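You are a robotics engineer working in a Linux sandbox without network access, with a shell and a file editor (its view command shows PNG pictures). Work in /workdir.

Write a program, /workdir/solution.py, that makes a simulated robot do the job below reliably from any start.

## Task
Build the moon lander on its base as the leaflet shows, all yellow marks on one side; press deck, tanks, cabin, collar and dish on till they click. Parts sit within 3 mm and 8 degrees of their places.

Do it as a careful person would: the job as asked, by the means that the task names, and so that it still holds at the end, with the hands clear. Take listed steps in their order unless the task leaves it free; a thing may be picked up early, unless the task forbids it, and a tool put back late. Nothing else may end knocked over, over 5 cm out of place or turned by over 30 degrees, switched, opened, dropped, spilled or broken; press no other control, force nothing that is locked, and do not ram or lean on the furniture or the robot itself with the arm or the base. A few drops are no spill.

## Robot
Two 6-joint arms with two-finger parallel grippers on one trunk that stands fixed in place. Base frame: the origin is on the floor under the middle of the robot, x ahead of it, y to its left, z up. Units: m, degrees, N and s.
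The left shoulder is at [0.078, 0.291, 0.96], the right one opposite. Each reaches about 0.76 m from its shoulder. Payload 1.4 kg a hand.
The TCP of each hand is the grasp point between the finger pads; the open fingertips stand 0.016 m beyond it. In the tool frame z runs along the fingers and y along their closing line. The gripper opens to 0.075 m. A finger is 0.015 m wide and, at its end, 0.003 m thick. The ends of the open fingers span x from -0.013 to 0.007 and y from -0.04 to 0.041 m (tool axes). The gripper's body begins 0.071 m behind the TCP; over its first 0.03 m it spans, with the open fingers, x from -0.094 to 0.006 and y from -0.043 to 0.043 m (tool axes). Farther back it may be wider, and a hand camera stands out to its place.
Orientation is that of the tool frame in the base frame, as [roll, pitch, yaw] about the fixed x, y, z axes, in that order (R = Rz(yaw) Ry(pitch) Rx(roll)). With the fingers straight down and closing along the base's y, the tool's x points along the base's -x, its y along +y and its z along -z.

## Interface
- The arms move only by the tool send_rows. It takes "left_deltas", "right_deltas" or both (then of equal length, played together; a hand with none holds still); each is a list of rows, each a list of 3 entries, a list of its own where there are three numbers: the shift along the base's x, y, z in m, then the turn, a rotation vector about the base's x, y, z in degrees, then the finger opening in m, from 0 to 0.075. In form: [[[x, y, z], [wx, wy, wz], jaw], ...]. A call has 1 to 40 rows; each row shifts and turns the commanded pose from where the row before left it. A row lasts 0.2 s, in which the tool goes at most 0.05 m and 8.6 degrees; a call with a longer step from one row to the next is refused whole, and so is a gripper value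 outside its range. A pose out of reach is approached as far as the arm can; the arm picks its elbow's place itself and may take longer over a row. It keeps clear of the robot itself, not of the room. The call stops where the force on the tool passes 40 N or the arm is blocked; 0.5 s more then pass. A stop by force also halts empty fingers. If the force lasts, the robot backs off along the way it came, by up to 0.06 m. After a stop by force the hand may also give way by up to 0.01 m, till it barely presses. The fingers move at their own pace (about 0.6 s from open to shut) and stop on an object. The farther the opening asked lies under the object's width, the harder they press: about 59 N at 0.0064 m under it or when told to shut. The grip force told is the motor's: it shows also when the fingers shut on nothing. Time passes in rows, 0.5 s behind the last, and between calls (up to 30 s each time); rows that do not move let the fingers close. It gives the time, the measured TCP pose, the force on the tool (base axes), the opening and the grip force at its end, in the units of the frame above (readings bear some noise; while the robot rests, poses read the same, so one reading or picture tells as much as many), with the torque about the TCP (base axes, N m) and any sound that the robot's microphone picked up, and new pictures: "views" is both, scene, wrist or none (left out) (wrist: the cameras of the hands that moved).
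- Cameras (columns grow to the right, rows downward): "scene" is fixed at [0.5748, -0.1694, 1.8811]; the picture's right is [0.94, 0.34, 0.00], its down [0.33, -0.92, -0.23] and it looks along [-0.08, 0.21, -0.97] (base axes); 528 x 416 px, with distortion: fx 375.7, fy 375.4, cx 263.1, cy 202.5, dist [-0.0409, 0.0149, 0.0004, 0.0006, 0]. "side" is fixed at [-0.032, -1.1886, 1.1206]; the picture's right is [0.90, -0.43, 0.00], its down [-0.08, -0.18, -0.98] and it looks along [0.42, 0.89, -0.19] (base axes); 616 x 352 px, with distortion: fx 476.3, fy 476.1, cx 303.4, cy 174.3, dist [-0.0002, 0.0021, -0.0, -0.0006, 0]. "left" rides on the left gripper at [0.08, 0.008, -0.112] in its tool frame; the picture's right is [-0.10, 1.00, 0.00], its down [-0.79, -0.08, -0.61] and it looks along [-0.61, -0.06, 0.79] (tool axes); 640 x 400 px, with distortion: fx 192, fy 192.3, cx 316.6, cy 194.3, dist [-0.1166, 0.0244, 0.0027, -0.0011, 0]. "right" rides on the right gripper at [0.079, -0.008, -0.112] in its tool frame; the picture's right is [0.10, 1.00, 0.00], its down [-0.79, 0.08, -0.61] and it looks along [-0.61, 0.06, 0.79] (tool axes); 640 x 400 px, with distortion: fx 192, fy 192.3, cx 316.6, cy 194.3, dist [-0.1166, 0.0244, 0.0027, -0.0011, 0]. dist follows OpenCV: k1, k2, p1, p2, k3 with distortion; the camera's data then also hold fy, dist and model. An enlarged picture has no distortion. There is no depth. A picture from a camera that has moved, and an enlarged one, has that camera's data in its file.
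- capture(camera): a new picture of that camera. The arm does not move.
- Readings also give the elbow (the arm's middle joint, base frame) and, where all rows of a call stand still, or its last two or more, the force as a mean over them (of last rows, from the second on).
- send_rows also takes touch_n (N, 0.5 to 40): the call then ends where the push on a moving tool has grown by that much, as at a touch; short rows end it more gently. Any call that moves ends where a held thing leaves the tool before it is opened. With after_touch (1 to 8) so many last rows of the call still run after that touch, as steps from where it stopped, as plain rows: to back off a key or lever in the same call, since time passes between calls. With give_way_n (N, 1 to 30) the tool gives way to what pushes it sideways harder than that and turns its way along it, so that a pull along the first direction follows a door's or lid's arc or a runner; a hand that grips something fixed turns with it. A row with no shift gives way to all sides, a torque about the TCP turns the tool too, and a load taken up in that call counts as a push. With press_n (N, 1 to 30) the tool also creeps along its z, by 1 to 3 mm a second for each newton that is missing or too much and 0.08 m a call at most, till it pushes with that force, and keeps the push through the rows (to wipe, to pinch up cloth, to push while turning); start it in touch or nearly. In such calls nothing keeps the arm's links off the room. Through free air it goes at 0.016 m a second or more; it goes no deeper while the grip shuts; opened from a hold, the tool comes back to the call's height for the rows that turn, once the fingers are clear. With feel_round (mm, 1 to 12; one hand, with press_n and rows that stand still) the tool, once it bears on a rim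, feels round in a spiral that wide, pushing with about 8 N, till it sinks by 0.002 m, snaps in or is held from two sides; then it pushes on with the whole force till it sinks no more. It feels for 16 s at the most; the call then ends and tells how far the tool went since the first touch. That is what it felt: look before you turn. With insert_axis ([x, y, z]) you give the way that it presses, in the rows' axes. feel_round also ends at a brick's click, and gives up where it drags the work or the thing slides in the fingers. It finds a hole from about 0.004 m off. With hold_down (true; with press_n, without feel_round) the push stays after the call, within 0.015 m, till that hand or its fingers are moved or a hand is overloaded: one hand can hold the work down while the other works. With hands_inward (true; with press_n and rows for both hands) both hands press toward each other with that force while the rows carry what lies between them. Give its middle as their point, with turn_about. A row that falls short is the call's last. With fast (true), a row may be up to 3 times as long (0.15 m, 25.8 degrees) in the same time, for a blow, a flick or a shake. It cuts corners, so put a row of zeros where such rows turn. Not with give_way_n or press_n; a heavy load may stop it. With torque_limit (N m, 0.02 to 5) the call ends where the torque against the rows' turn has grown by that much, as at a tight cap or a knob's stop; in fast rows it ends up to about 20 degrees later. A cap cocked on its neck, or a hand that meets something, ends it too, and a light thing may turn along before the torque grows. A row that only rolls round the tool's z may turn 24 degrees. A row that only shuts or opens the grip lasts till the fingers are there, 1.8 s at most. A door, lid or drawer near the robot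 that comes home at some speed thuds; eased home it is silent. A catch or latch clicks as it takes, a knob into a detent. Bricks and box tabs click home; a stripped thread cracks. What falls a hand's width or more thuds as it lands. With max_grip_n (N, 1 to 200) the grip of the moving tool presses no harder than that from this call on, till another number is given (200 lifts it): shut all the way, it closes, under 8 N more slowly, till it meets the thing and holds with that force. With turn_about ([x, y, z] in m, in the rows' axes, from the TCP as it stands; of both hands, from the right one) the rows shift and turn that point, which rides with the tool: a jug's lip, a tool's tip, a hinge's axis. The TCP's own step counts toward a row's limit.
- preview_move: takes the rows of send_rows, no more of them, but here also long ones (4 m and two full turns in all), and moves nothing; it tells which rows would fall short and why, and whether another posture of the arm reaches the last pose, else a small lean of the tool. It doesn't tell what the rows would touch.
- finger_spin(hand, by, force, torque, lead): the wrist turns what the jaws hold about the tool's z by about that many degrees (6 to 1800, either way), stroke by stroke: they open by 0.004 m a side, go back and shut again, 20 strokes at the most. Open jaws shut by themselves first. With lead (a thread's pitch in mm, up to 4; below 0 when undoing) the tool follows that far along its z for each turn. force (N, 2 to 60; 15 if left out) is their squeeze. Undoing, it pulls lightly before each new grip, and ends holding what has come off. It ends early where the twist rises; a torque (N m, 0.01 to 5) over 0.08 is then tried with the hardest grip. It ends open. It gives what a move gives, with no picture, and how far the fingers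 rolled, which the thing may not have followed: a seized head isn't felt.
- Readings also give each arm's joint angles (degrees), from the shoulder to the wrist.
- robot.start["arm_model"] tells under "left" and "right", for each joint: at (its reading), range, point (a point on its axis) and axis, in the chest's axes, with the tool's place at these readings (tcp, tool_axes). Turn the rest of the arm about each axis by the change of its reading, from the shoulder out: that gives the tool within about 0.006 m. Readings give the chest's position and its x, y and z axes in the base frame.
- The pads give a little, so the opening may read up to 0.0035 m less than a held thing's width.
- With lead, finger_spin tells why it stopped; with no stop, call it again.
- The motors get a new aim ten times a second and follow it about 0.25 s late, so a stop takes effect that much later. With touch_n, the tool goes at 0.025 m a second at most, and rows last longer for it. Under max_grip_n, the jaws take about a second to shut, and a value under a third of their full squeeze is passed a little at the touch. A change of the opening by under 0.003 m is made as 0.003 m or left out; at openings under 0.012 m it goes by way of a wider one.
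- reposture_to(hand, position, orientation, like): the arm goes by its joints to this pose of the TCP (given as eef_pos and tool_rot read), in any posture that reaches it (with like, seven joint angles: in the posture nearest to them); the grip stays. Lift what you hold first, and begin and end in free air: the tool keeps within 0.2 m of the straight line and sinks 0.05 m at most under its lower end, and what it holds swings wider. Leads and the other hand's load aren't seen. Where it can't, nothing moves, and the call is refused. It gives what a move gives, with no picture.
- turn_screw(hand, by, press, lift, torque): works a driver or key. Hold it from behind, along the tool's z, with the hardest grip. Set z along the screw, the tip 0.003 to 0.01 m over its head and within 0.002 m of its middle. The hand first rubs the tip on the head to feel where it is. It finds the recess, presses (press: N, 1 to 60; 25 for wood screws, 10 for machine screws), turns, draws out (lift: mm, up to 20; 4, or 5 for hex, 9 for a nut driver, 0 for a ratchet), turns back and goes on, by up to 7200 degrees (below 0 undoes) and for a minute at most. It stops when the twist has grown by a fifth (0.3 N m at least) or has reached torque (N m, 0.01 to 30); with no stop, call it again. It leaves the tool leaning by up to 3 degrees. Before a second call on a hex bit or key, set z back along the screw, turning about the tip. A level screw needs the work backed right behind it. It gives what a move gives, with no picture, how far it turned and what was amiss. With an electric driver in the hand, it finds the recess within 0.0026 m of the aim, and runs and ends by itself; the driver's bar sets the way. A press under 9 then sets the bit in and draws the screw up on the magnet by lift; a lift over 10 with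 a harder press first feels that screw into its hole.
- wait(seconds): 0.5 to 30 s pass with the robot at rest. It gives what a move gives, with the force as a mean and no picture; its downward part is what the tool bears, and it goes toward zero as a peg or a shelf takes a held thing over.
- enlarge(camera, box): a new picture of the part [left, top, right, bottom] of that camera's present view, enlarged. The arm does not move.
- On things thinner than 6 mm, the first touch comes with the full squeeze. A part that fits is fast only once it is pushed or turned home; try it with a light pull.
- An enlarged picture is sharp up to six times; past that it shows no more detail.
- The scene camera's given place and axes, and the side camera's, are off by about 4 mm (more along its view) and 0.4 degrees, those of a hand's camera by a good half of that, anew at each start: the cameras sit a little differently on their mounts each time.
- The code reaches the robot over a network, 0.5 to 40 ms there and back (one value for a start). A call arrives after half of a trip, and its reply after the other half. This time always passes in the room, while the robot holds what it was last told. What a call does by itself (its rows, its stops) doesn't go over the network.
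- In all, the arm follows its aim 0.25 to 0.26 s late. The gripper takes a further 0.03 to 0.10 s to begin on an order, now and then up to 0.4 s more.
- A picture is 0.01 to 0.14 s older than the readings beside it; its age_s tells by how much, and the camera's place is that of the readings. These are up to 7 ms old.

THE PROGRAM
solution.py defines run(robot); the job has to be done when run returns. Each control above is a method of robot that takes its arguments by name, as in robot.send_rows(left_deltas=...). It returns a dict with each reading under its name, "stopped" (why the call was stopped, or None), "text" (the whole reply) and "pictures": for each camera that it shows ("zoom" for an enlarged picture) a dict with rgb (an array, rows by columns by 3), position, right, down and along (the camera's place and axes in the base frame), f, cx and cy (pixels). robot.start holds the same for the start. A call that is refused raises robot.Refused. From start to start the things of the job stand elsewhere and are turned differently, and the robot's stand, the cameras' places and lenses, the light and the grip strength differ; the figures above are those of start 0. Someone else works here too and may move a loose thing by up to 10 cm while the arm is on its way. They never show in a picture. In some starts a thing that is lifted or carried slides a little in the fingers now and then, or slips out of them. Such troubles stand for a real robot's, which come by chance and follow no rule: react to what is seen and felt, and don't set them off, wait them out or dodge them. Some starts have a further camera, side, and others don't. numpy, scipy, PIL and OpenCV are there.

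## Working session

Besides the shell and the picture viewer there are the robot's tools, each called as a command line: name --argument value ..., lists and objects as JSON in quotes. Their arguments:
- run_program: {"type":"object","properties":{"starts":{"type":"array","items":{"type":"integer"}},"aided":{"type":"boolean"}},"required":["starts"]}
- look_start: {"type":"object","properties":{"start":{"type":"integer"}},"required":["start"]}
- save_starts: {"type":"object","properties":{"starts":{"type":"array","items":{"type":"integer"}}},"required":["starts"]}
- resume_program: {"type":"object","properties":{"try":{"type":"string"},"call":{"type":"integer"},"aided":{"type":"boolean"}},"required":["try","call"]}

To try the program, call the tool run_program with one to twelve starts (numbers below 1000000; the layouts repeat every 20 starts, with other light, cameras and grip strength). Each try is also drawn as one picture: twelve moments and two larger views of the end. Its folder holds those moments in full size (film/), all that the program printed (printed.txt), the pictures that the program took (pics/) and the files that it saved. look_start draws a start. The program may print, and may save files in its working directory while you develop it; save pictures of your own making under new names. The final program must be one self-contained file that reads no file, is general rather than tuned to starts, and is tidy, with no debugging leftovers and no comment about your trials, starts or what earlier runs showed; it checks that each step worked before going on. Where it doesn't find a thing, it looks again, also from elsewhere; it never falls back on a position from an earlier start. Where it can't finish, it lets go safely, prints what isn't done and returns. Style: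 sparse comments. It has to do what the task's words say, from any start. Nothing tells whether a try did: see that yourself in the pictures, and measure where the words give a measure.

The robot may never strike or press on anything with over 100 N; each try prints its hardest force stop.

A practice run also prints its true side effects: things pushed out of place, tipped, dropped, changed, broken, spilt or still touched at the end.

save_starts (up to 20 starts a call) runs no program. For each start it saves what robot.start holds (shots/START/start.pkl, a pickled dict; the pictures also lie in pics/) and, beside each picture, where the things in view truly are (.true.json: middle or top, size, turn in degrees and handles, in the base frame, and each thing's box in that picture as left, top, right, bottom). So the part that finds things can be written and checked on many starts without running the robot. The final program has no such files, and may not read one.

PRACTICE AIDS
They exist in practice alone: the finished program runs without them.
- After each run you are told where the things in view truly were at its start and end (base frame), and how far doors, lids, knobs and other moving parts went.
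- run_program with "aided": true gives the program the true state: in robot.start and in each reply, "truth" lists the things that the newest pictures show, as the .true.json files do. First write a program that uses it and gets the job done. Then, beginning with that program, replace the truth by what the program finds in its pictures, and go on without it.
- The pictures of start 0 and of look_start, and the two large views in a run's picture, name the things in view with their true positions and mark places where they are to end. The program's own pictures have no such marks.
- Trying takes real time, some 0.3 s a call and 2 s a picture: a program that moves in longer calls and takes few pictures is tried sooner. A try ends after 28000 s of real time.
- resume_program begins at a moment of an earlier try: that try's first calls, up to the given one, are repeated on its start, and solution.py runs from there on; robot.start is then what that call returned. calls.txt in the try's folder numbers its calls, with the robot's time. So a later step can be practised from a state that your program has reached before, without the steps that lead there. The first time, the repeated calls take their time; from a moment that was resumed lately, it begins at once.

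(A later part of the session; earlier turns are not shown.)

run_program --starts '[174,175,176,177,178,179,180]'

```text
start 174: the program ran to its end; ended at 1190 s after 938 calls; force stops 0; side effects: none; picture: runs/059_start174/film.png
truly, at the start (base frame, m): engine bell middle [0.349, 0.268, 0.766], turned 29.0 degrees; landing leg middle [0.545, -0.182, 0.76], turned 161.0 degrees; landing leg middle [0.532, -0.211, 0.758], turned -24.0 degrees; landing leg middle [0.593, -0.301, 0.754], turned -163.0 degrees; landing leg middle [0.378, -0.296, 0.754], turned 57.0 degrees; solar wing middle [0.48, -0.086, 0.756], turned -90.0 degrees; solar wing middle [0.336, -0.1, 0.756], turned 112.0 degrees; moon rover middle [0.411, -0.097, 0.758], turned -34.0 degrees; descent deck middle [0.535, 0.295, 0.774], turned -90.0 degrees; orange lander tank middle [0.402, 0.445, 0.763], turned -59.0 degrees; orange lander tank middle [0.434, 0.291, 0.763], turned 94.0 degrees; white lander tank middle [0.473, 0.46, 0.763], turned -110.0 degrees; white lander tank middle [0.349, 0.347, 0.763], turned -171.0 degrees; crew cabin middle [0.564, 0.478, 0.772], turned -55.0 degrees; docking collar middle [0.457, -0.189, 0.759], turned -162.0 degrees; dish antenna middle [0.471, -0.278, 0.761], turned -32.0 degrees
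truly, at the end (base frame, m): engine bell middle [0.5, 0.1, 0.79], turned 16.0 degrees; landing leg middle [0.551, 0.049, 0.799], turned -45.0 degrees; landing leg middle [0.551, 0.151, 0.799], turned 47.0 degrees; landing leg middle [0.45, 0.151, 0.799], turned 136.0 degrees; landing leg middle [0.449, 0.05, 0.799], turned -136.0 degrees; solar wing middle [0.5, 0.023, 0.86], turned -90.0 degrees; solar wing middle [0.5, 0.177, 0.86], turned 90.0 degrees; moon rover middle [0.424, 0.101, 0.774], turned -91.0 degrees; descent deck middle [0.5, 0.1, 0.833], turned -90.0 degrees; orange lander tank middle [0.5, 0.14, 0.833], turned -157.0 degrees; orange lander tank middle [0.5, 0.06, 0.833], turned 12.0 degrees; white lander tank middle [0.46, 0.1, 0.833], turned -73.0 degrees; white lander tank middle [0.54, 0.1, 0.833], turned 153.0 degrees; crew cabin middle [0.5, 0.1, 0.873], turned -90.0 degrees; docking collar middle [0.5, 0.1, 0.9], turned -88.0 degrees; dish antenna middle [0.5, 0.1, 0.916], turned 40.0 degrees
Trying again: the leg is not where it was
The lander is built.

start 175: the program ran to its end; ended at 1155 s after 923 calls; force stops 0; side effects: none; picture: runs/059_start175/film.png
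truly, at the start (base frame, m): engine bell middle [0.279, 0.029, 0.766], turned -157.0 degrees; landing leg middle [0.386, -0.328, 0.758], turned 11.0 degrees; landing leg middle [0.508, -0.239, 0.758], turned 2.0 degrees; landing leg middle [0.393, -0.401, 0.758], turned -134.0 degrees; landing leg middle [0.521, -0.452, 0.756], turned 116.0 degrees; solar wing middle [0.39, -0.205, 0.756], turned 7.0 degrees; solar wing middle [0.271, -0.131, 0.756], turned 118.0 degrees; moon rover middle [0.438, -0.459, 0.755], turned -27.0 degrees; descent deck middle [0.485, 0.145, 0.774], turned -90.0 degrees; orange lander tank middle [0.354, 0.365, 0.753], turned 0.0 degrees; orange lander tank middle [0.337, 0.142, 0.763], turned -4.0 degrees; white lander tank middle [0.348, 0.29, 0.763], turned -135.0 degrees; white lander tank middle [0.272, 0.155, 0.763], turned 129.0 degrees; crew cabin middle [0.464, 0.297, 0.772], turned 27.0 degrees; docking collar middle [0.444, -0.396, 0.759], turned 161.0 degrees; dish antenna middle [0.329, -0.331, 0.761], turned -152.0 degrees
truly, at the end (base frame, m): engine bell middle [0.45, -0.05, 0.79], turned 161.0 degrees; landing leg middle [0.501, 0.001, 0.799], turned 45.0 degrees; landing leg middle [0.501, -0.102, 0.799], turned -46.0 degrees; landing leg middle [0.4, -0.101, 0.799], turned -135.0 degrees; landing leg middle [0.399, 0.0, 0.799], turned 136.0 degrees; solar wing middle [0.45, -0.127, 0.86], turned -90.0 degrees; solar wing middle [0.45, 0.027, 0.86], turned 90.0 degrees; moon rover middle [0.373, -0.05, 0.774], turned 90.0 degrees; descent deck middle [0.45, -0.05, 0.833], turned -90.0 degrees; orange lander tank middle [0.45, -0.09, 0.833], turned -146.0 degrees; orange lander tank middle [0.45, -0.01, 0.833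], turned 18.0 degrees; white lander tank middle [0.49, -0.05, 0.833], turned 115.0 degrees; white lander tank middle [0.41, -0.05, 0.833], turned -113.0 degrees; crew cabin middle [0.45, -0.05, 0.873], turned -90.0 degrees; docking collar middle [0.45, -0.05, 0.9], turned -146.0 degrees; dish antenna middle [0.45, -0.05, 0.916], turned -166.0 degrees
Trying again: the right arm was stopped
The lander is built.

start 176: the program ran to its end; ended at 1359 s after 1015 calls; force stops 0; side effects: none; picture: runs/059_start176/film.png
truly, at the start (base frame, m): engine bell middle [0.445, 0.073, 0.766], turned -158.0 degrees; landing leg middle [0.67, -0.265, 0.783], turned -164.0 degrees; landing leg middle [0.468, -0.287, 0.758], turned 153.0 degrees; landing leg middle [0.676, -0.417, 0.75], turned 134.0 degrees; landing leg middle [0.611, -0.345, 0.758], turned 178.0 degrees; solar wing middle [0.595, -0.176, 0.756], turned -97.0 degrees; solar wing middle [0.475, -0.149, 0.756], turned 23.0 degrees; moon rover middle [0.519, -0.383, 0.758], turned -57.0 degrees; descent deck middle [0.673, 0.217, 0.774], turned -7.0 degrees; orange lander tank middle [0.494, 0.391, 0.763], turned 25.0 degrees; orange lander tank middle [0.473, 0.246, 0.763], turned -84.0 degrees; white lander tank middle [0.482, 0.48, 0.754], turned 48.0 degrees; white lander tank middle [0.527, 0.182, 0.763], turned 72.0 degrees; crew cabin middle [0.737, 0.367, 0.772], turned 52.0 degrees; docking collar middle [0.57, -0.269, 0.759], turned 167.0 degrees; dish antenna middle [0.463, -0.422, 0.755], turned -4.0 degrees
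truly, at the end (base frame, m): engine bell middle [0.601, 0.0, 0.79], turned 178.0 degrees; landing leg middle [0.55, -0.051, 0.799], turned -135.0 degrees; landing leg middle [0.551, 0.051, 0.799], turned 133.0 degrees; landing leg middle [0.652, -0.051, 0.799], turned -45.0 degrees; landing leg middle [0.652, 0.051, 0.799], turned 45.0 degrees; solar wing middle [0.601, 0.077, 0.86], turned 90.0 degrees; solar wing middle [0.601, -0.077, 0.86], turned -90.0 degrees; moon rover middle [0.524, 0.0, 0.774], turned -91.0 degrees; descent deck middle [0.601, 0.0, 0.833], turned -90.0 degrees; orange lander tank middle [0.601, 0.04, 0.833], turned 4.0 degrees; orange lander tank middle [0.601, -0.04, 0.833], turned -55.0 degrees; white lander tank middle [0.641, 0.0, 0.833], turned 43.0 degrees; white lander tank middle [0.561, 0.0, 0.833], turned 52.0 degrees; crew cabin middle [0.601, 0.0, 0.873], turned -90.0 degrees; docking collar middle [0.601, 0.0, 0.9], turned -170.0 degrees; dish antenna middle [0.601, 0.0, 0.916], turned 73.0 degrees
The lander is built.

start 177: the program ran to its end; ended at 1186 s after 909 calls; force stops 0; side effects: none; picture: runs/059_start177/film.png
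truly, at the start (base frame, m): engine bell middle [0.315, 0.145, 0.766], turned -90.0 degrees; landing leg middle [0.481, -0.333, 0.758], turned 163.0 degrees; landing leg middle [0.46, -0.255, 0.758], turned 17.0 degrees; landing leg middle [0.342, -0.208, 0.758], turned 132.0 degrees; landing leg middle [0.323, -0.293, 0.758], turned 61.0 degrees; solar wing middle [0.269, 0.018, 0.756], turned 75.0 degrees; solar wing middle [0.279, -0.104, 0.756], turned -129.0 degrees; moon rover middle [0.436, -0.197, 0.758], turned 119.0 degrees; descent deck middle [0.485, 0.195, 0.774], turned -90.0 degrees; orange lander tank middle [0.475, 0.474, 0.754], turned 114.0 degrees; orange lander tank middle [0.314, 0.255, 0.763], turned 26.0 degrees; white lander tank middle [0.371, 0.328, 0.763], turned 4.0 degrees; white lander tank middle [0.322, 0.209, 0.763], turned 3.0 degrees; crew cabin middle [0.507, 0.39, 0.772], turned 24.0 degrees; docking collar middle [0.364, -0.41, 0.756], turned 150.0 degrees; dish antenna middle [0.494, -0.427, 0.755], turned -159.0 degrees
truly, at the end (base frame, m): engine bell middle [0.45, 0.0, 0.79], turned -129.0 degrees; landing leg middle [0.399, -0.05, 0.799], turned -137.0 degrees; landing leg middle [0.4, 0.051, 0.799], turned 135.0 degrees; landing leg middle [0.501, -0.051, 0.799], turned -45.0 degrees; landing leg middle [0.501, 0.051, 0.799], turned 47.0 degrees; solar wing middle [0.45, 0.077, 0.86], turned 90.0 degrees; solar wing middle [0.451, -0.077, 0.86], turned -90.0 degrees; moon rover middle [0.374, 0.0, 0.774], turned -90.0 degrees; descent deck middle [0.451, 0.0, 0.833], turned -90.0 degrees; orange lander tank middle [0.451, -0.04, 0.833], turned 63.0 degrees; orange lander tank middle [0.451, 0.04, 0.833],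 turned -124.0 degrees; white lander tank middle [0.491, 0.0, 0.833], turned -11.0 degrees; white lander tank middle [0.411, 0.0, 0.833], turned 113.0 degrees; crew cabin middle [0.451, 0.0, 0.873], turned -90.0 degrees; docking collar middle [0.451, 0.0, 0.9], turned -154.0 degrees; dish antenna middle [0.451, 0.0, 0.916], turned -52.0 degrees
The lander is built.

start 178: the program ran to its end; ended at 1505 s after 1123 calls; force stops 0; side effects: none; picture: runs/059_start178/film.png
truly, at the start (base frame, m): engine bell middle [0.416, 0.086, 0.766], turned 70.0 degrees; landing leg middle [0.665, -0.248, 0.783], turned -180.0 degrees; landing leg middle [0.665, -0.296, 0.783], turned -180.0 degrees; landing leg middle [0.569, -0.415, 0.758], turned -49.0 degrees; landing leg middle [0.665, -0.392, 0.783], turned -180.0 degrees; solar wing middle [0.421, -0.087, 0.756], turned -102.0 degrees; solar wing middle [0.484, -0.202, 0.756], turned 8.0 degrees; moon rover middle [0.568, -0.256, 0.758], turned -120.0 degrees; descent deck middle [0.635, 0.145, 0.774], turned -90.0 degrees; orange lander tank middle [0.538, 0.323, 0.763], turned -139.0 degrees; orange lander tank middle [0.727, 0.217, 0.763], turned 161.0 degrees; white lander tank middle [0.66, 0.439, 0.754], turned -171.0 degrees; white lander tank middle [0.414, 0.164, 0.763], turned 91.0 degrees; crew cabin middle [0.592, 0.258, 0.772], turned -176.0 degrees; docking collar middle [0.449, -0.401, 0.759], turned -79.0 degrees; dish antenna middle [0.508, -0.349, 0.761], turned -128.0 degrees
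truly, at the end (base frame, m): engine bell middle [0.6, -0.05, 0.79], turned 23.0 degrees; landing leg middle [0.55, -0.101, 0.799], turned -135.0 degrees; landing leg middle [0.652, 0.001, 0.799], turned 43.0 degrees; landing leg middle [0.652, -0.1, 0.799], turned -45.0 degrees; landing leg middle [0.549, 0.0, 0.799], turned 137.0 degrees; solar wing middle [0.6, 0.027, 0.86], turned 90.0 degrees; solar wing middle [0.601, -0.127, 0.86], turned -90.0 degrees; moon rover middle [0.524, -0.05, 0.774], turned -90.0 degrees; descent deck middle [0.601, -0.05, 0.833], turned -90.0 degrees; orange lander tank middle [0.6, -0.01, 0.833], turned -165.0 degrees; orange lander tank middle [0.601, -0.09, 0.833], turned 95.0 degrees; white lander tank middle [0.641, -0.05, 0.833], turned 179.0 degrees; white lander tank middle [0.561, -0.05, 0.833], turned 34.0 degrees; crew cabin middle [0.601, -0.05, 0.873], turned -90.0 degrees; docking collar middle [0.601, -0.05, 0.9], turned 9.0 degrees; dish antenna middle [0.601, -0.05, 0.916], turned -115.0 degrees
The lander is built.

start 179: the program ran to its end; ended at 1336 s after 1146 calls; force stops 0; side effects: none; picture: runs/059_start179/film.png
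truly, at the start (base frame, m): engine bell middle [0.365, 0.045, 0.766], turned -90.0 degrees; landing leg middle [0.565, -0.298, 0.783], turned -180.0 degrees; landing leg middle [0.565, -0.346, 0.783], turned -180.0 degrees; landing leg middle [0.565, -0.394, 0.783], turned -180.0 degrees; landing leg middle [0.557, -0.5, 0.754], turned -5.0 degrees; solar wing middle [0.333, -0.282, 0.756], turned -103.0 degrees; solar wing middle [0.47, -0.279, 0.756], turned -73.0 degrees; moon rover middle [0.427, -0.397, 0.758], turned -163.0 degrees; descent deck middle [0.535, 0.095, 0.774], turned -90.0 degrees; orange lander tank middle [0.626, 0.223, 0.763], turned 105.0 degrees; orange lander tank middle [0.289, 0.094, 0.752], turned 89.0 degrees; white lander tank middle [0.317, 0.25, 0.763], turned -169.0 degrees; white lander tank middle [0.406, 0.13, 0.763], turned 13.0 degrees; crew cabin middle [0.39, 0.358, 0.763], turned -140.0 degrees; docking collar middle [0.379, -0.424, 0.759], turned 89.0 degrees; dish antenna middle [0.463, -0.474, 0.761], turned 44.0 degrees
truly, at the end (base frame, m): engine bell middle [0.5, -0.1, 0.79], turned -72.0 degrees; landing leg middle [0.449, -0.15, 0.799], turned -136.0 degrees; landing leg middle [0.551, -0.151, 0.799], turned -45.0 degrees; landing leg middle [0.45, -0.049, 0.799], turned 135.0 degrees; landing leg middle [0.552, -0.05, 0.799], turned 44.0 degrees; solar wing middle [0.501, -0.023, 0.86], turned 90.0 degrees; solar wing middle [0.5, -0.177, 0.86], turned -90.0 degrees; moon rover middle [0.424, -0.1, 0.774], turned -90.0 degrees; descent deck middle [0.501, -0.1, 0.833], turned -90.0 degrees; orange lander tank middle [0.501, -0.06, 0.833], turned 52.0 degrees; orange lander tank middle [0.5, -0.14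, 0.833], turned -115.0 degrees; white lander tank middle [0.541, -0.1, 0.833], turned 138.0 degrees; white lander tank middle [0.461, -0.1, 0.833], turned -79.0 degrees; crew cabin middle [0.501, -0.1, 0.873], turned -90.0 degrees; docking collar middle [0.501, -0.1, 0.9], turned 175.0 degrees; dish antenna middle [0.501, -0.1, 0.916], turned 78.0 degrees
Trying again: the rover is not where it was
Trying again: the white tank is not where it was
Trying again: the white tank is not where it was
The lander is built.

start 180: the program ran to its end; ended at 1369 s after 1088 calls; force stops 0; side effects: none; picture: runs/059_start180/film.png
truly, at the start (base frame, m): engine bell middle [0.404, 0.196, 0.766], turned -93.0 degrees; landing leg middle [0.406, -0.183, 0.758], turned 109.0 degrees; landing leg middle [0.596, -0.08, 0.758], turned 4.0 degrees; landing leg middle [0.573, -0.314, 0.754], turned 19.0 degrees; landing leg middle [0.573, -0.2, 0.758], turned -42.0 degrees; solar wing middle [0.502, -0.077, 0.756], turned -11.0 degrees; solar wing middle [0.391, 0.036, 0.756], turned -84.0 degrees; moon rover middle [0.508, -0.267, 0.758], turned -28.0 degrees; descent deck middle [0.62, 0.285, 0.774], turned -4.0 degrees; orange lander tank middle [0.702, 0.469, 0.753], turned -83.0 degrees; orange lander tank middle [0.393, 0.283, 0.763], turned 44.0 degrees; white lander tank middle [0.408, 0.472, 0.763], turned 117.0 degrees; white lander tank middle [0.409, 0.375, 0.763], turned 52.0 degrees; crew cabin middle [0.541, 0.458, 0.772], turned -169.0 degrees; docking collar middle [0.444, -0.288, 0.759], turned 121.0 degrees; dish antenna middle [0.503, -0.203, 0.761], turned 28.0 degrees
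truly, at the end (base frame, m): engine bell middle [0.55, 0.1, 0.79], turned -148.0 degrees; landing leg middle [0.499, 0.051, 0.799], turned -138.0 degrees; landing leg middle [0.601, 0.049, 0.799], turned -46.0 degrees; landing leg middle [0.602, 0.151, 0.799], turned 46.0 degrees; landing leg middle [0.5, 0.151, 0.799], turned 135.0 degrees; solar wing middle [0.55, 0.177, 0.86], turned 90.0 degrees; solar wing middle [0.551, 0.023, 0.86], turned -90.0 degrees; moon rover middle [0.474, 0.1, 0.774], turned -90.0 degrees; descent deck middle [0.551, 0.1, 0.833], turned -91.0 degrees; orange lander tank middle [0.55, 0.06, 0.833], turned 140.0 degrees; orange lander tank middle [0.551, 0.14, 0.833], turned -48.0 degrees; white lander tank middle [0.591, 0.1, 0.833], turned 113.0 degrees; white lander tank middle [0.511, 0.1, 0.833], turned -18.0 degrees; crew cabin middle [0.551, 0.1, 0.873], turned -90.0 degrees; docking collar middle [0.551, 0.1, 0.9], turned -168.0 degrees; dish antenna middle [0.551, 0.1, 0.916], turned 26.0 degrees
Trying again: the wing is not where it was
The lander is built.
```

```bash
cd /workdir; ls runs/059_start175 | head; sed -n 1,5p runs/059_start175/calls.txt | cut -c1-300; for r in runs/059*; do echo $r snaps $(grep -c -i "snap" $r/calls.txt) stop $(grep -c -i "stop" $r/calls.txt); done; grep -i "stop" runs/059_start175/calls.txt | cut -c1-300 | head; cat bp.py; cat runs/059_start179/printed.txt
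```

```text
calls.txt
film
film.png
pics
printed.txt
solution.py
1 1.2 s reposture_to
2 5.0 s send_rows
3 5.7 s reposture_to
4 8.4 s send_rows
5 8.4 s capture
runs/059_start174 snaps 0 stop 0
runs/059_start175 snaps 0 stop 0
runs/059_start176 snaps 0 stop 0
runs/059_start177 snaps 0 stop 0
runs/059_start178 snaps 0 stop 0
runs/059_start179 snaps 0 stop 0
runs/059_start180 snaps 0 stop 0
# bp.py RUN t0 t1 [cols scale every] : lists calls of a built run with picture numbers; montage of pictures
import sys,glob,json,cv2,numpy as np
run,t0,t1=sys.argv[1],float(sys.argv[2]),float(sys.argv[3])
n=0;rows=[];F=sorted([f for f in glob.glob(f'runs/{run}/pics/*.png') if '/000_' not in f],key=lambda f:int(f.split('/')[-1].split('_')[0]))
for l in open(f'runs/{run}/calls.txt'):
    p=l.split();c,t,name=int(p[0]),float(p[1]),p[3]
    pic=None
    if name in('capture','enlarge'): n+=1;pic=n
    rows.append((c,t,name,pic,' '.join(p[4:])))
sel=[r for r in rows if t0<=r[1]<=t1]
if len(sys.argv)==4:
    out=[]
    for c,t,name,pic,rest in sel:
        out.append(f'p{pic}' if pic else f'\n{c} {t} {name} {rest}')
    print(' '.join(out))
else:
    cols,scale=int(sys.argv[4]),float(sys.argv[5]);want=[int(a) for a in sys.argv[6:]]
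    ims=[]
    for c,t,name,pic,rest in sel:
        if pic and (not want or pic in want):
            f=F[pic-1];im=cv2.resize(cv2.imread(f),(int(640*scale),int(400*scale)),interpolation=cv2.INTER_AREA)
            im=np.clip(im*1.3,0,255).astype(np.uint8)
            cv2.putText(im,f'p{pic} c{c} {t}',(3,14),0,.45,(0,255,255),1);ims.append(im)
    ims+=[0*ims[0]]*(-len(ims)%cols)
    cv2.imwrite('v/a.png',np.vstack([np.hstack(ims[i:i+cols]) for i in range(0,len(ims),cols)]))
Trying again: the rover is not where it was
Trying again: the white tank is not where it was
Trying again: the white tank is not where it was
The lander is built.
```

View /workdir/runs/059_start179/film.png

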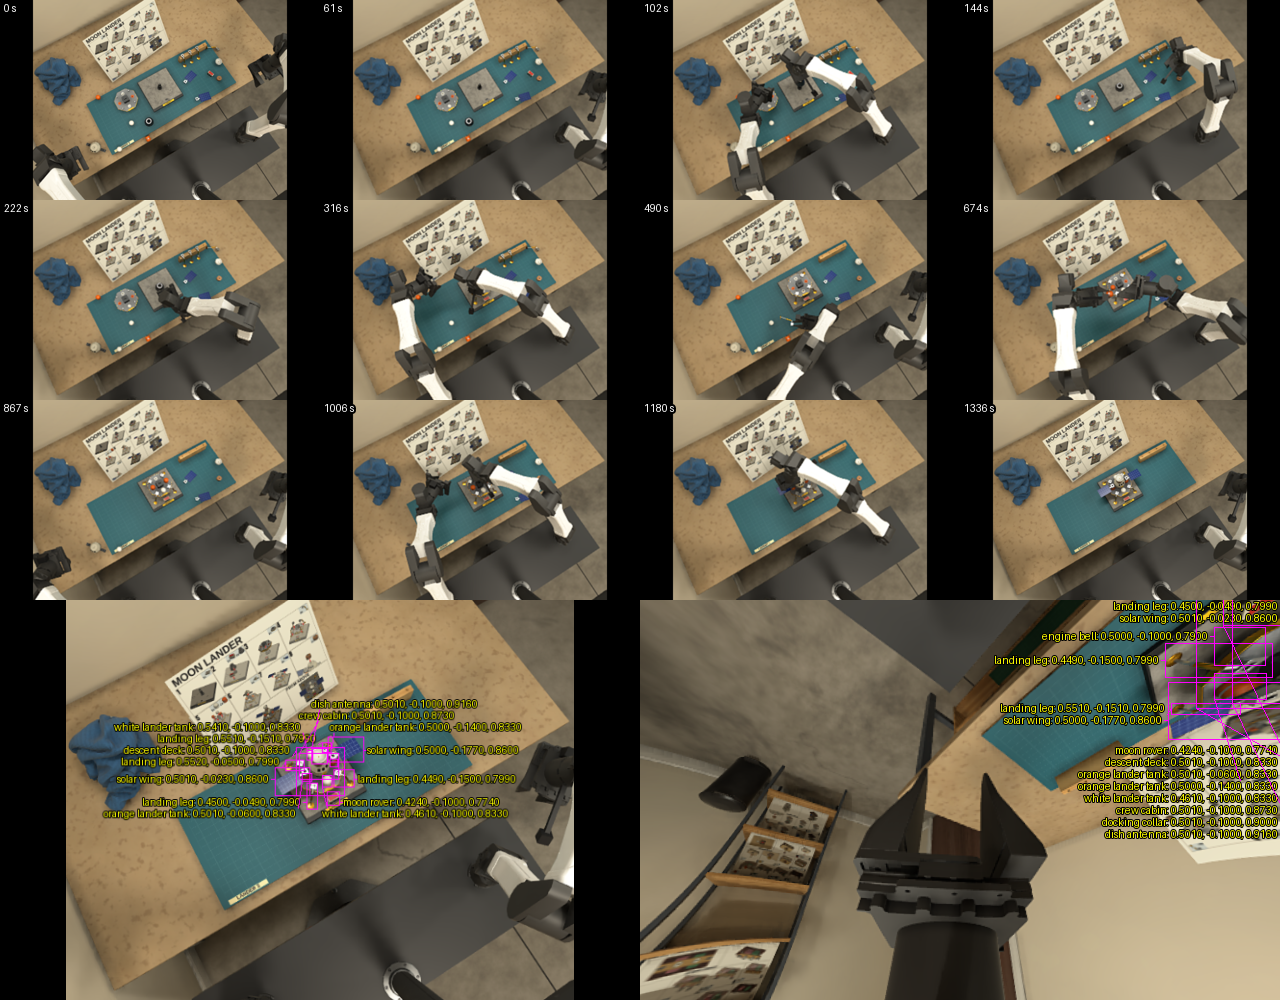

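```bash
cd /workdir && cat > sv3.py <<'E'
import sys,glob
for r in sorted(glob.glob('runs/'+sys.argv[1]+'*')):
    L=[l.split() for l in open(r+'/calls.txt')];run=0;out=[]
    for p in L:
        run=run+1 if p[3]=='enlarge' else 0
        if run==8: out.append((p[0],p[1]))
    print(r,out)
E
python sv3.py 059; cat rp.py; python rp.py 059_start179 2>&1 | tail -25
```

```text
runs/059_start174 [('13', '6.9'), ('249', '264.8')]
runs/059_start175 [('13', '8.8'), ('750', '912.6')]
runs/059_start176 [('13', '6.5')]
runs/059_start177 [('13', '8.1')]
runs/059_start178 [('13', '6.7')]
runs/059_start179 [('13', '6.3'), ('31', '41.0'), ('48', '53.9'), ('162', '150.6'), ('646', '757.0'), ('664', '771.7'), ('684', '785.2'), ('699', '797.8'), ('722', '822.7'), ('740', '838.5'), ('756', '852.5'), ('778', '867.9'), ('792', '881.0'), ('814', '906.7'), ('832', '924.0'), ('848', '939.9'), ('868', '954.1'), ('882', '967.6')]
runs/059_start180 [('13', '7.0'), ('847', '1038.5')]
# rp.py RUN : replays the first survey of any run (also built) from its pics
import sys,json
from dev import *
import dev
def replay(run):
    F=iter(sorted([f for f in glob.glob(f'/workdir/runs/{run}/pics/*.png') if '/000_' not in f],key=lambda f:int(f.split('/')[-1].split('_')[0])))
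    def robot(control,**k):
        f=next(F);d=json.load(open(f[:-3]+'json'));d['rgb']=np.array(Image.open(f).convert('RGB'));return dict(pictures={'zoom':d,'scene':d})
    wide=take_picture(robot,'scene',None);w=World(Thing(MAT,find_mat(wide)))
    return w,overview(robot,'scene',wide,w.mat.T)
if __name__=='__main__':
    w,whole=replay(sys.argv[1]);sc=Scan(whole,w,[w.mat])
    e=sc.evidence[COLOURS.index('wood')];g=lambda a:np.dstack([np.clip(a*255,0,255).astype(np.uint8)]*3)
    montage([np.clip(sc.small.rgb*1.3,0,255).astype(np.uint8),g(e/2+.5),g(sc.like[COLOURS.index('wood')]),g(sc.plain)],'v/a.png')
```

```bash
cd /workdir && cat src/h_scan.py
```

```text
# Ranges of brightness, red less green and blue less green, in logarithms, once the light is allowed for.
PALETTE = {
    "table": [(-1.0, 0.5, 0.27, 0.37, -0.23, -0.12)],
    "mat": [(-1.1, 0.25, -0.5, -0.14, 0.1, 0.22)],
    "label": [(0.2, 0.8, 0.1, 0.25, -0.22, 0.08), (-2.0, 0.2, 0.05, 0.28, -0.25, 0.1)],
    "moon": [(-0.5, 0.38, 0.15, 0.21, 0.01, 0.06)],
    "wood": [(-1.3, 0.5, 0.22, 0.46, -0.46, -0.18)],
    "white": [(-0.2, 1.2, 0.07, 0.21, -0.04, 0.15), (-0.9, 0.1, -0.02, 0.24, -0.1, 0.13)],
    "cream": [(-0.7, 0.9, 0.13, 0.25, -0.11, 0.03)],
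    "grey": [(-0.3, 0.6, 0.1, 0.17, 0.08, 0.14)],
    "chrome": [(-2.5, 1.2, -0.08, 0.24, -0.06, 0.2), (-2.5, -0.3, -0.55, 0.4, -0.25, 0.22)],
    "dark": [(-2.5, -0.1, -0.08, 0.21, 0.02, 0.2), (-2.5, -0.8, -0.55, 0.22, -0.04, 0.25)],
    "gold": [(-2.0, 0.7, -0.3, 0.55, -1.8, -0.42), (-2.0, -0.7, -0.35, 0.2, -0.5, -0.15)],
    "yellow": [(-0.9, 0.6, 0.12, 0.45, -1.9, -0.6)],
    "orange": [(-1.6, 0.3, 0.6, 1.15, -1.3, -0.25)],
    "red": [(-0.8, 0.3, 0.75, 1.45, -0.1, 0.1)],
    "copper": [(-2.0, 0.3, 0.42, 0.56, -0.42, -0.16), (-2.0, -0.7, 0.2, 0.56, -0.42, -0.1)],
    "blue": [(-1.0, 1.2, -0.2, 0.16, 0.25, 0.95), (0.4, 1.2, 0.0, 0.16, 0.1, 0.3)]}
COLOURS = list(PALETTE)
MAT_TONE, TABLE_TONE = np.array([[-0.185, -0.315, 0.175], [0.185, 0.315, -0.175]], np.float32)
OUTLOOKS = np.array([turn(EZ, 137.508 * k) @ [np.sqrt(1 - z * z), 0, z] for k, z in enumerate(np.linspace(-1, 1, 130))])


def likeness(tones, colour):
    ranges = np.array(PALETTE[colour], np.float32)
    off = [np.maximum(np.maximum(r[::2] - tones, tones - r[1::2]), 0) * np.float32([7, 32, 32]) for r in ranges]
    return np.exp(-np.min([np.einsum("...c,...c", d, d) for d in off], 0))


def grown(mask, by):
    return cv2.dilate(mask.astype(np.uint8), cv2.getStructuringElement(cv2.MORPH_ELLIPSE, (2 * by + 1,) * 2)) > 0


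def filled(mask):
    hull = cv2.convexHull(np.argwhere(mask)[:, ::-1].astype(np.int32)) if mask.any() else np.zeros((1, 2), np.int32)
    return cv2.fillConvexPoly(np.zeros(mask.shape, np.uint8), hull, 1) > 0


@functools.cache
def looks(shape, count=48):
    """For each outlook, points of the surface that show, their colours, and the area of the whole.
    Small patches of colour get more than their share of the points."""
    step, out = min(shape.radius / 16, 0.0018), []
    grid = np.stack(np.meshgrid(*[np.arange(-shape.radius, shape.radius, step)] * 2, [-1]), -1).reshape(-1, 3)
    for outlook in OUTLOOKS:
        eye, rays = shape.centre + outlook, grid @ swing(EZ, outlook).T
        depth, colours = shape.cast(eye, rays)
        hit = np.flatnonzero(np.isfinite(depth))
        codes = np.array([COLOURS.index(c) for c in colours[hit]])
        order = np.argsort(codes, kind="stable")
        share = np.cumsum(np.bincount(codes)[codes[order]] ** -0.4)
        k = order[np.searchsorted(share, (np.arange(count) + np.arange(count) * 0.618 % 1) / count * share[-1])]
        out.append((outlook + rays[hit[k]] * depth[hit[k], None], codes[k], len(hit) * step ** 2))
    return [np.array(v) for v in zip(*out)]


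def attitudes(kind):
    """Sets of orientations in which to look for a thing: one for each way it usually lies, and one for all others."""
    sets = [turn(EZ, np.arange(0, 360, 360 if kind.round and R[2, 2] > 0.99 else 8)) @ R for R in kind.rests]
    if kind.round:
        return sets + [np.array([swing(EZ, up) for up in OUTLOOKS])]
    yaws = turn(EZ, np.arange(0, 360, 18))
    return sets + [np.vstack([yaws @ swing(up, EZ) for up in OUTLOOKS])] * bool(kind.seats)


def at_rest(kind, R):
    """What would point up, in the thing's own axes, in the nearest of the ways in which it usually lies."""
    up, ups = R[..., None, 2, :], np.array([rest[2] for rest in kind.rests])
    if kind.round:
        ups = unit(up * [1, 1, 0]) * norm(ups[:, :2])[:, None] + ups * EZ
    ups = np.broadcast_to(ups, up.shape[:-2] + ups.shape[-2:])
    return np.take_along_axis(ups, angle(up, ups).argmin(-1)[..., None, None], -2)[..., 0, :]


def unrest(kind, R):
    return angle(R[..., 2, :], at_rest(kind, R))


def levelled(part):
    R = swing(part.T[:3, :3] @ at_rest(part.kind, part.T[:3, :3]), EZ) @ part.T[:3, :3]
    return frame(R, part.centre - R @ part.shape.centre)


class Scan:
    """A view from above, with the evidence at each pixel that a part of each colour lies there."""

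    def __init__(self, view, world, known, doubted=()):
        self.view, self.world, self.known, self.doubted = view, world, list(known), doubted
        self.small = small = view.halved()
        image = np.log(cv2.GaussianBlur(small.rgb.astype(np.float32), (0, 0), 0.5) + 5)
        tones = np.dstack([image.mean(2), image[..., 0] - image[..., 1], image[..., 2] - image[..., 1]])
        self.depth, codes = np.full(tones.shape[:2], np.inf), np.zeros(tones.shape[:2], int)
        for thing in known:
            at, depth, colours = self.rendered(thing)
            nearer = depth < self.depth[at]
            self.depth[at], codes[at] = np.where(nearer, depth, self.depth[at]), np.where(nearer, colours, codes[at])
        shown = ~grown(small.rgb.max(2) == 0, 2)
        mat = codes == COLOURS.index("mat")
        tones -= np.median(tones[shown & mat], 0) - MAT_TONE
        table = grown(mat, 25) & (codes == 0)
        tones -= (np.median(tones[shown & table], 0) - TABLE_TONE) * np.float32([0.5, 0.85, 0.85])
        tones[(small.rgb > 248).sum(2) > 1] = 0.8, 0.14, 0.07
        self.like = np.array([likeness(tones, colour) for colour in COLOURS])
        self.plain = np.max([self.like[k] * grown(codes == k, 2) for k in np.unique(codes)], 0)
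        lit = (self.like[:2].max(0) > 0.5) & (tones[..., 0] > -0.35)
        floor = (lit.sum(1) < 0.4 * shown.sum(1)) & ~np.logical_or.accumulate((codes > 0).any(1)[::-1])[::-1]
        floor = np.convolve(floor, np.ones(9), "same") > 6
        self.top, self.open = ~np.logical_or.accumulate(floor)[:, None] & shown, shown
        border = grown(cv2.Canny((codes + 20 * self.top).astype(np.uint8) * 6, 1, 1), 2)
        self.plain[border] = cv2.morphologyEx(self.plain, cv2.MORPH_CLOSE, np.ones((3, 3)))[border]
        cover = self.depth < small.T[2, 3] - world.mat.T[2, 3] - 0.02
        against = (1 - self.like) * (0.4 + 0.6 * self.plain) * np.where(cover, 0.15, 1).astype(np.float32)
        self.evidence = np.where(self.top, self.like * (1 - self.plain) - against, 0.8 * self.like - 0.5)
        self.shut(~shown)
        self.leaflet = self.shut_leaflet()

    def shut(self, mask):
        self.open &= ~mask
        self.evidence[:, mask], self.blurs = -0.15, {}

    def rendered(self, thing):
        """The pixels that a thing covers, how far below the camera it is there, and its colours."""
        view = self.small
        uv = view.pixels(thing.corners)
        low, high = (np.clip(v, 0, view.size).astype(int) for v in (uv.min(0), uv.max(0) + 2))
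        rows, columns = np.mgrid[low[1]:high[1], low[0]:high[0]].reshape(2, -1)
        rays, T = view.rays(np.c_[columns, rows]), inv(thing.T) @ view.T
        depth, colours = thing.shape.cast(T[:3, 3], rays / rays[:, 2:] @ T[:3, :3].T)
        hit = np.isfinite(depth)
        return (rows[hit], columns[hit]), depth[hit], np.array([COLOURS.index(c) for c in colours[hit]], int)

    def claim(self, part):
        mask = np.zeros(self.open.shape, bool)
        mask[self.rendered(part)[0]] = True
        self.shut(grown(mask, 1))
        self.known.append(part)

    def blobs(self, colours, least, reach):
        """Patches of these colours that nothing explains; those within reach of each other count as one."""
        mask = self.evidence[colours].max(0) > 0.4
        count, labels = cv2.connectedComponents(grown(cv2.medianBlur(mask.astype(np.uint8), 3), reach).astype(np.uint8))
        sizes = np.bincount(labels[mask], minlength=count) * (2 * GRAIN) ** 2
        return [(labels == k) & mask for k in range(1, count) if sizes[k] > least]

    def merit(self, kind, R, centres, blur):
        """How well the colours fit a part in each orientation R, for each of the points that go with it."""
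        if blur not in self.blurs:
            self.blurs[blur] = np.array([cv2.GaussianBlur(e, (0, 0), blur) for e in self.evidence])
        view, (_, height, width) = self.small, self.evidence.shape
        middle = centres.mean(-2)
        outlook = (np.einsum("nji,nj->ni", R, view.T[:3, 3] - middle * np.ones((len(R), 1))) @ OUTLOOKS.T).argmax(1)
        points, codes, area = (v[outlook] for v in looks(kind.shape))
        anchor = view.pixels(middle)[..., None, :]
        pixels = np.rint(view.pixels(middle[..., None, :] + points @ R.transpose(0, 2, 1))).astype(np.int32)
        index = (codes * height + pixels[..., 1]) * width + pixels[..., 0]
        shifts = np.rint(view.pixels(centres) - anchor).astype(np.int32) @ [1, width]
        shifts = np.broadcast_to(shifts, (len(R), shifts.shape[-1]))
        means = [self.blurs[blur].take(index[k:k + 60, None] + shifts[k:k + 60, :, None], mode="clip").mean(2)
                 for k in range(0, len(R), 60)]
        size = np.sqrt(area / looks(kind.shape)[2].mean())
        return np.vstack(means) * size[:, None]

    def guesses(self, kind, blob, R):
        """The poses near the orientations R, all unlike, that fit the colours of a blob best, each with its merit."""
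        rng, shape = np.random.default_rng(0), kind.shape
        step = int(np.clip(shape.radius / (20 * GRAIN), 2, 5))
        pixels = np.argwhere(grown(blob, int(shape.radius / (10 * GRAIN)))[::step, ::step])[:, ::-1] * step
        below = self.depth[blob]
        level = self.view.T[2, 3] - np.median(below) if np.isfinite(below).mean() > 0.5 else self.world.mat.T[2, 3]
        centres = self.small.on_plane(pixels, level + 0.4 * shape.radius)
        merit = self.merit(kind, R, centres, 0.75 * step)
        tilt = 0.12 * (unrest(kind, R).max() > 1)
        best = np.argsort(-merit.max(1))[:45]
        R, centres = R[best], centres[merit[best].argmax(1)]
        for size in (1, 1, 0.7, 0.7, 0.5, 0.5, 0.3, 0.3):
            twist = rng.normal(size=(len(R), 24, 6)) * size * [0.002, 0.002, 0, tilt, tilt, 0.09]
            twist *= rng.random((len(R), 24, 1))
            twist[:, 0] = 0
            T = nudged(frame(R, centres)[:, None], twist).reshape(-1, 4, 4)
            merit = self.merit(kind, T[:, :3, :3], T[:, None, :3, 3], 1.0).reshape(len(R), 24)
            T = T[24 * np.arange(len(R)) + merit.argmax(1)]
            R, centres = T[:, :3, :3], T[:, :3, 3]
        chosen, axes = [], [2] if kind.round else [0, 1, 2]
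        for k in np.argsort(-merit.max(1)):
            if all(angle(R[k].T[axes], U[:3, :3].T[axes]).max() > 16 + 12 * kind.round
                   or norm(apply(U, shape.centre) - centres[k]) > 0.008 for _, U in chosen):
                chosen.append((merit[k].max(), frame(R[k], centres[k] - R[k] @ shape.centre)))
        return chosen[:8 if kind.round else 5]

    def grounded(self, kind, T):
        """The pose moved along the line of sight onto a free seat, or else as low as there is room for the part."""
        centre, points = apply(T, kind.shape.centre), apply(T, kind.shape.sample(200))
        ray = self.view.T[:3, 3] - centre
        for seat, spin in itertools.product(self.world.seats(kind).values(), kind.spins[:1 if kind.round else 2]):
            seated = Thing(kind.shape, seat @ spin, kind)
            there = shifted(T, ray * (seated.centre - centre)[2] / ray[2])
            if (seated.off(there) < (0.007, 15)).all():
                return there
        points -= 0.002 * unit((points - points.mean(0)) * [1, 1, 0])
        rises = self.world.mat.T[2, 3] + MAT.low[2] - points[:, 2].min() + np.arange(0, 0.13, 0.0005)
        shifts = rises[:, None] * ray / ray[2]
        fixed = [thing for thing in self.known if not thing.kind or thing.seat is not None]
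        give = [0.0002 if thing.shape in (MAT, BASE) else 0.003 for thing in fixed]
        free = (gaps(points + shifts[:, None], np.zeros(len(points)), fixed, 0.001) + give).min(1) > 0
        return shifted(T, shifts[free.argmax()])

    def oddity(self, part):
        """How unlikely it is that a part lies as it does: legs lean on things, and others tip down over edges."""
        tilt = unrest(part.kind, part.T[:3, :3])
        if tilt < 0.1 or part.kind.name == "leg":
            return min(tilt / 60, 0.08)
        level = self.grounded(part.kind, levelled(part))
        raised = (part.centre - apply(level, part.shape.centre))[2]
        return min(tilt / 15, 0.06 if tilt < 45 and raised < 0.0005 else 0.35) + np.clip(60 * raised, 0, 0.1)

    def sights(self, part):
        others = [(thing.shape, thing.T, 0.0) for thing in self.known[1:]]
        return [Sight(self.view.around(part.corners, 30), part.shape, others)]

    def judged(self, kind, T, tilt):
        """The part fitted to the picture near a pose, with a score from its edges and colours."""
        T = self.grounded(kind, T)
        part = Thing(kind.shape, T, kind)
        found = fit(self.sights(part), T, hinged(T, frame(p=part.centre), [2, 2, 0.3], [tilt, tilt, 8]), 2)
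        part.T = self.grounded(kind, found.T)
        at, depth, codes = self.rendered(part)
        shows = self.open[at] & (depth < self.depth[at] + 0.004)
        mask = np.zeros(self.open.shape, bool)
        mask[at] = True
        missed = self.evidence[:, grown(mask, 5) & ~grown(mask, 1) & self.top].max(0, initial=0).sum()
        colour = (self.evidence[codes, *at][shows].sum() - 0.7 * missed) / max(shows.sum(), 0.5 * len(shows), 1)
        doubts = sum(was.kind is kind and (was.off(part.T) < (0.012, 25)).all() for was in self.doubted)
        odd = self.oddity(part) + 0.3 * doubts
        part.why = found.score, colour, odd  #DEV
        return found.score + colour - odd, part

    def best_of(self, kind, guesses):
        top = max(merit for merit, _ in guesses)
        poses = [T for merit, T in guesses if merit > 0.65 * top]
        if kind.ways == 1 and kind.name != "leg":
            poses += [max(guesses, key=lambda guess: guess[0])[1] @ HALF_TURN]
        fits = [self.judged(kind, T, 6.0 if unrest(kind, T[:3, :3]) > 0.1 else 0.001) for T in poses]
        for _, part in sorted(fits, key=lambda pair: -pair[0])[:2 * bool(kind.seats)]:
            fits += [self.judged(kind, part.T, 14.0), self.judged(kind, levelled(part), 0.001)]
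        for sc, q in fits * bool(os.environ.get("W")): log("      ", round(sc, 2), np.round(q.why, 2), np.round(q.T[2, :3], 2), np.round(q.centre, 3))  #DEV
        return max(fits, key=lambda pair: pair[0])

    def shut_leaflet(self):
        """Shuts out the card that leans behind the mat, and gives the room that it takes."""
        mat = self.world.mat.T
        white = self.evidence[[COLOURS.index("white"), COLOURS.index("cream")]].max(0) > 0.3
        rows, columns = np.nonzero(white)
        points = apply(inv(mat), self.small.on_plane(np.c_[columns, rows], mat[2, 3]))
        white[rows, columns] = points[:, 0] > MAT.high[0] + 0.01
        card = largest(white)
        if card.any(0).sum() * 2 * GRAIN < 0.15:
            return []
        self.shut(grown(filled(card), 3))
        hull = cv2.approxPolyDP(cv2.convexHull(np.argwhere(card)[:, ::-1].astype(np.int32)), 2, True)[:, 0]
        hull = self.small.on_plane(hull, mat[2, 3] + MAT.low[2])
        after = np.roll(hull, 1, 0)
        foot = (np.minimum(abs(hull - after)[:, 1], 0.12) - (hull + after)[:, 0] / 4).argmax()
        a, b = hull[foot], after[foot]
        along = unit(b - a) * np.sign((b - a)[1])
        T = frame(np.stack([np.cross(along, EZ), along, EZ], 1) @ turn(EY, 30), (a + b) / 2)
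        return [box_thing((0, -norm(b - a) / 2 - 0.01, 0), (0.03, norm(b - a) / 2 + 0.01, 0.28), T)]

    def find(self, kind, count):
        """Up to so many things of a kind."""
        _, codes, area = looks(kind.shape)
        colours = np.flatnonzero(np.bincount(codes.ravel()) > 0.08 * codes.size)
        found, guesses, fits = [], {}, {}
        while len(found) < count:
            merits = {}
            for blob in self.blobs(colours, 0.2 * np.median(area), 4 if kind.seats else 12):
                key = np.flatnonzero(blob).tobytes()
                if key not in guesses:
                    guesses[key] = [guess for R in attitudes(kind) for guess in self.guesses(kind, blob, R)]
                merits[key] = max(merit for merit, _ in guesses[key])
            score, part = 0, None
            for key in sorted(merits, key=merits.get, reverse=True)[:6]:
                if merits[key] > max(0.5 * max(merits.values()), 0.05) and score < 1.55:
                    fits[key] = fits.get(key) or self.best_of(kind, guesses[key])
                    score, part = max((score, part), fits[key], key=lambda pair: pair[0])
            log("  found", kind.name, round(score, 2), part and np.round(part.why, 2), np.round(list(merits.values()), 2), [round(float(fits[k][0]), 2) for k in merits if k in fits])  #DEV
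            if score < 0.85:
                break
            part.score = score  #DEV
            if kind.marked and reversed_marks(self.sights(part), part.T):
                part.T = part.T @ HALF_TURN
            found.append(part)
            self.claim(part)
            fits = {key: pair for key, pair in fits.items()
                    if norm(pair[1].centre - part.centre) > 2 * kind.shape.radius}
        return found
```

```bash
cd /workdir && cat rg.py; cat dd.py; cat src/h_find.py
```

```text
# rg.py SRC part nparts: detection regression on first surveys
import sys
from dd import *
import dev
from tr import truth
if sys.argv[1]!='src': exec(compile(open(f'/workdir/{sys.argv[1]}/h_scan.py').read(),'h','exec'),dev.__dict__)
L=[]
for path in sorted(glob.glob('/workdir/runs/01[6-9]*/dbg/survey*.pkl')+glob.glob('/workdir/runs/02[2-9]*/dbg/survey*.pkl')):
    p=path.split('runs/')[1];t=int(p.split('survey')[1][:-4]);first=[l for l in open(path.split('dbg')[0]+'out.txt') if ' == ' in l][0]
    if t<float(first.split()[0]) and (len(sys.argv)<5 or re.search(sys.argv[4],p)): L.append(p)
for p in L[int(sys.argv[2])::int(sys.argv[3])]:
    s=int(p.split('start')[1].split('/')[0]);whole=load_survey(p);w=world_for(p);w.parts=[];t0=time.time()
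    scan=dev.Scan(whole,w,w.fixtures);parts=[]
    for n in SEARCH_ORDER: parts+=scan.find(KINDS[n],len(KINDS[n].seats))
    T=truth(s%20);shift=np.median([min((q.centre-t['centre'] for q in parts if q.kind.name==TRUE[t['name']]),key=norm,default=np.zeros(3)) for t in T],0);bad=[]
    for q in parts:
        d=[(norm(q.centre-shift-t['centre']),t) for t in T if TRUE[t['name']]==q.kind.name];e,t=min(d,key=lambda x:x[0]) if d else (1,dict(tilt=0))
        if e>.007 or abs(angle(q.T[:3,2],EZ)-t['tilt'])>6: bad.append((q.kind.name,round(float(e/MM)),round(float(angle(q.T[:3,2],EZ)-t['tilt'])),round(float(q.score),2)))
    sc=np.sort([q.score for q in parts])
    print(p.replace('/dbg/survey',' ')[:-4],'H' if whole.T[2,3]<1.5 else 'S',len(parts),'mean',sc.mean().round(2),'low',sc[:3].round(2),'bad',bad,'leaflet',len(scan.leaflet),round(time.time()-t0),flush=True)
from dev import *
def load_survey(path):
    whole=restore(None,f'/workdir/runs/{path}');whole.riders=[];return whole
def world_for(path):
    d=glob.glob(f'/workdir/runs/{path}')[0].rsplit('/',1)[0]
    f=sorted(glob.glob(d+'/state*.pkl'),key=lambda s:int(s.split('state')[-1][:-4]))[0]
    return restore(None,f).world
if __name__=='__main__':
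    whole=load_survey(sys.argv[1]);w=world_for(sys.argv[1]);LOG.f=sys.stdout
    scan=Scan(whole,w,w.fixtures);parts=[]
    for n in SEARCH_ORDER: parts+=scan.find(KINDS[n],len(KINDS[n].seats))
    s2=Scan(whole,w,w.fixtures)
    ev=np.clip(s2.evidence[COLOURS.index('white')]*127+128,0,255).astype(np.uint8)
    im=np.dstack([ev,s2.top*128,s2.plain*255]).astype(np.uint8)
    montage([cv2.resize(overlay(whole,[(p.shape,p.T) for p in parts],gain=1.1),None,fx=.5,fy=.5),im],'v/a.png',1)


# ---------------------------------------------------------------- finding things from above

GRAIN = 0.6 * MM
SURVEYED = np.array([[-0.23, -0.58], [0.31, 0.58]])


def largest(mask):
    count, labels, stats, _ = cv2.connectedComponentsWithStats(mask.astype(np.uint8))
    return labels == (1 + stats[1:, 4].argmax() if count > 1 else -1)


def find_mat(view):
    """The pose of the mat, from its colour; its length tells how far away it lies."""
    r, g, b = view.blurred(1.0).transpose(2, 0, 1)
    teal = ((g - r > 0.2) & (b - r > 0.15) & (b - g < 0.22)).astype(np.uint8)
    rows, columns = np.nonzero(largest(cv2.morphologyEx(teal, cv2.MORPH_OPEN, np.ones((3, 3)))))
    if len(rows) < 2000:
        raise Hitch("the mat is not in view")
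    eye = view.T[:3, 3]
    points = view.on_plane(np.c_[columns, rows], eye[2] - 1) - eye
    middle, sides, yaw = cv2.minAreaRect((points[:, :2] / MM).astype(np.float32))
    yaw = (yaw + 90 * (sides[0] > sides[1]) + 90) % 180 - 90
    T = frame(turn(EZ, yaw), eye + np.r_[middle, -1000] * 2 * MAT.high[1] / max(sides))
    return fit([Sight(view, MAT)], T, spread([8, 8, 15], 1.5)[:, [0, 1, 2, 5]]).T


def overview(robot, camera, wide, mat):
    """A sharp picture of the mat and its surroundings as from straight above, pieced together from close views."""
    (x0, y0), (x1, y1) = SURVEYED
    size = (np.array([y1 - y0, x1 - x0]) // GRAIN).astype(int)
    x, y, height = apply(inv(mat), wide.T[:3, 3])
    picture = dict(rgb=np.zeros((size[1], size[0], 3), np.uint8), position=wide.T[:3, 3], f=height / GRAIN,
                   right=-mat[:3, 1], down=-mat[:3, 0], along=-mat[:3, 2], cx=(y1 - y) / GRAIN, cy=(x1 - x) / GRAIN)
    whole, done = View(picture), np.zeros(size[::-1], np.uint8)
    pixels = np.stack(np.meshgrid(np.arange(16, size[0], 32), np.arange(16, size[1], 32)), -1)
    grid, free = whole.on_plane(pixels, mat[2, 3]), np.ones(pixels.shape[:2], bool)
    for shape, T, grow in wide.riders:
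        free &= ~shape.hides(inv(T)[:3, 3], apply(inv(wide.T @ T), grid), grow + 0.004).reshape(free.shape)
    wanted = wide.pixels(grid[free.ravel()])
    wanted, tile = wanted[wide.inside(wanted, 1)], np.round(wide.size / 4.6)
    while len(wanted):
        row = wanted[wanted[:, 1] < wanted[:, 1].min() + tile[1] - 10]
        corner = np.floor([row[:, 0].min() - 5, row[:, 1].min() - 5]).clip(0, wide.size - tile)
        last = np.where(corner + tile < wide.size, corner + tile - 4, wide.size)
        wanted = wanted[(wanted >= last).any(1) | (wanted < corner).any(1)]
        left, top, right, bottom = box = [int(v) for v in np.r_[corner, corner + tile]]
        close = View(robot("enlarge", camera=camera, box=box)["pictures"]["zoom"])
        exposed = cv2.convertScaleAbs(close.rgb, alpha=wide.rgb[top:bottom, left:right].mean() / close.rgb.mean())
        warp = whole.matrix @ whole.T[:3, :3].T @ wide.T[:3, :3] @ np.linalg.inv(close.matrix)
        inner = cv2.distanceTransform(np.pad(np.ones(close.size[::-1] - 2, np.uint8), 1), cv2.DIST_C, 3).clip(0, 255)
        inner, rgb = (cv2.warpPerspective(image, warp, size.tolist()) for image in (inner.astype(np.uint8), exposed))
        whole.rgb[inner > done], done = rgb[inner > done], np.maximum(inner, done)
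    whole.rgb[cv2.resize(free.astype(np.uint8), size.tolist()) == 0] = 0
    whole.T = fit([Sight(whole, MAT, [], mat)], whole.T, spread(6, 0.4)).T
    return whole
```

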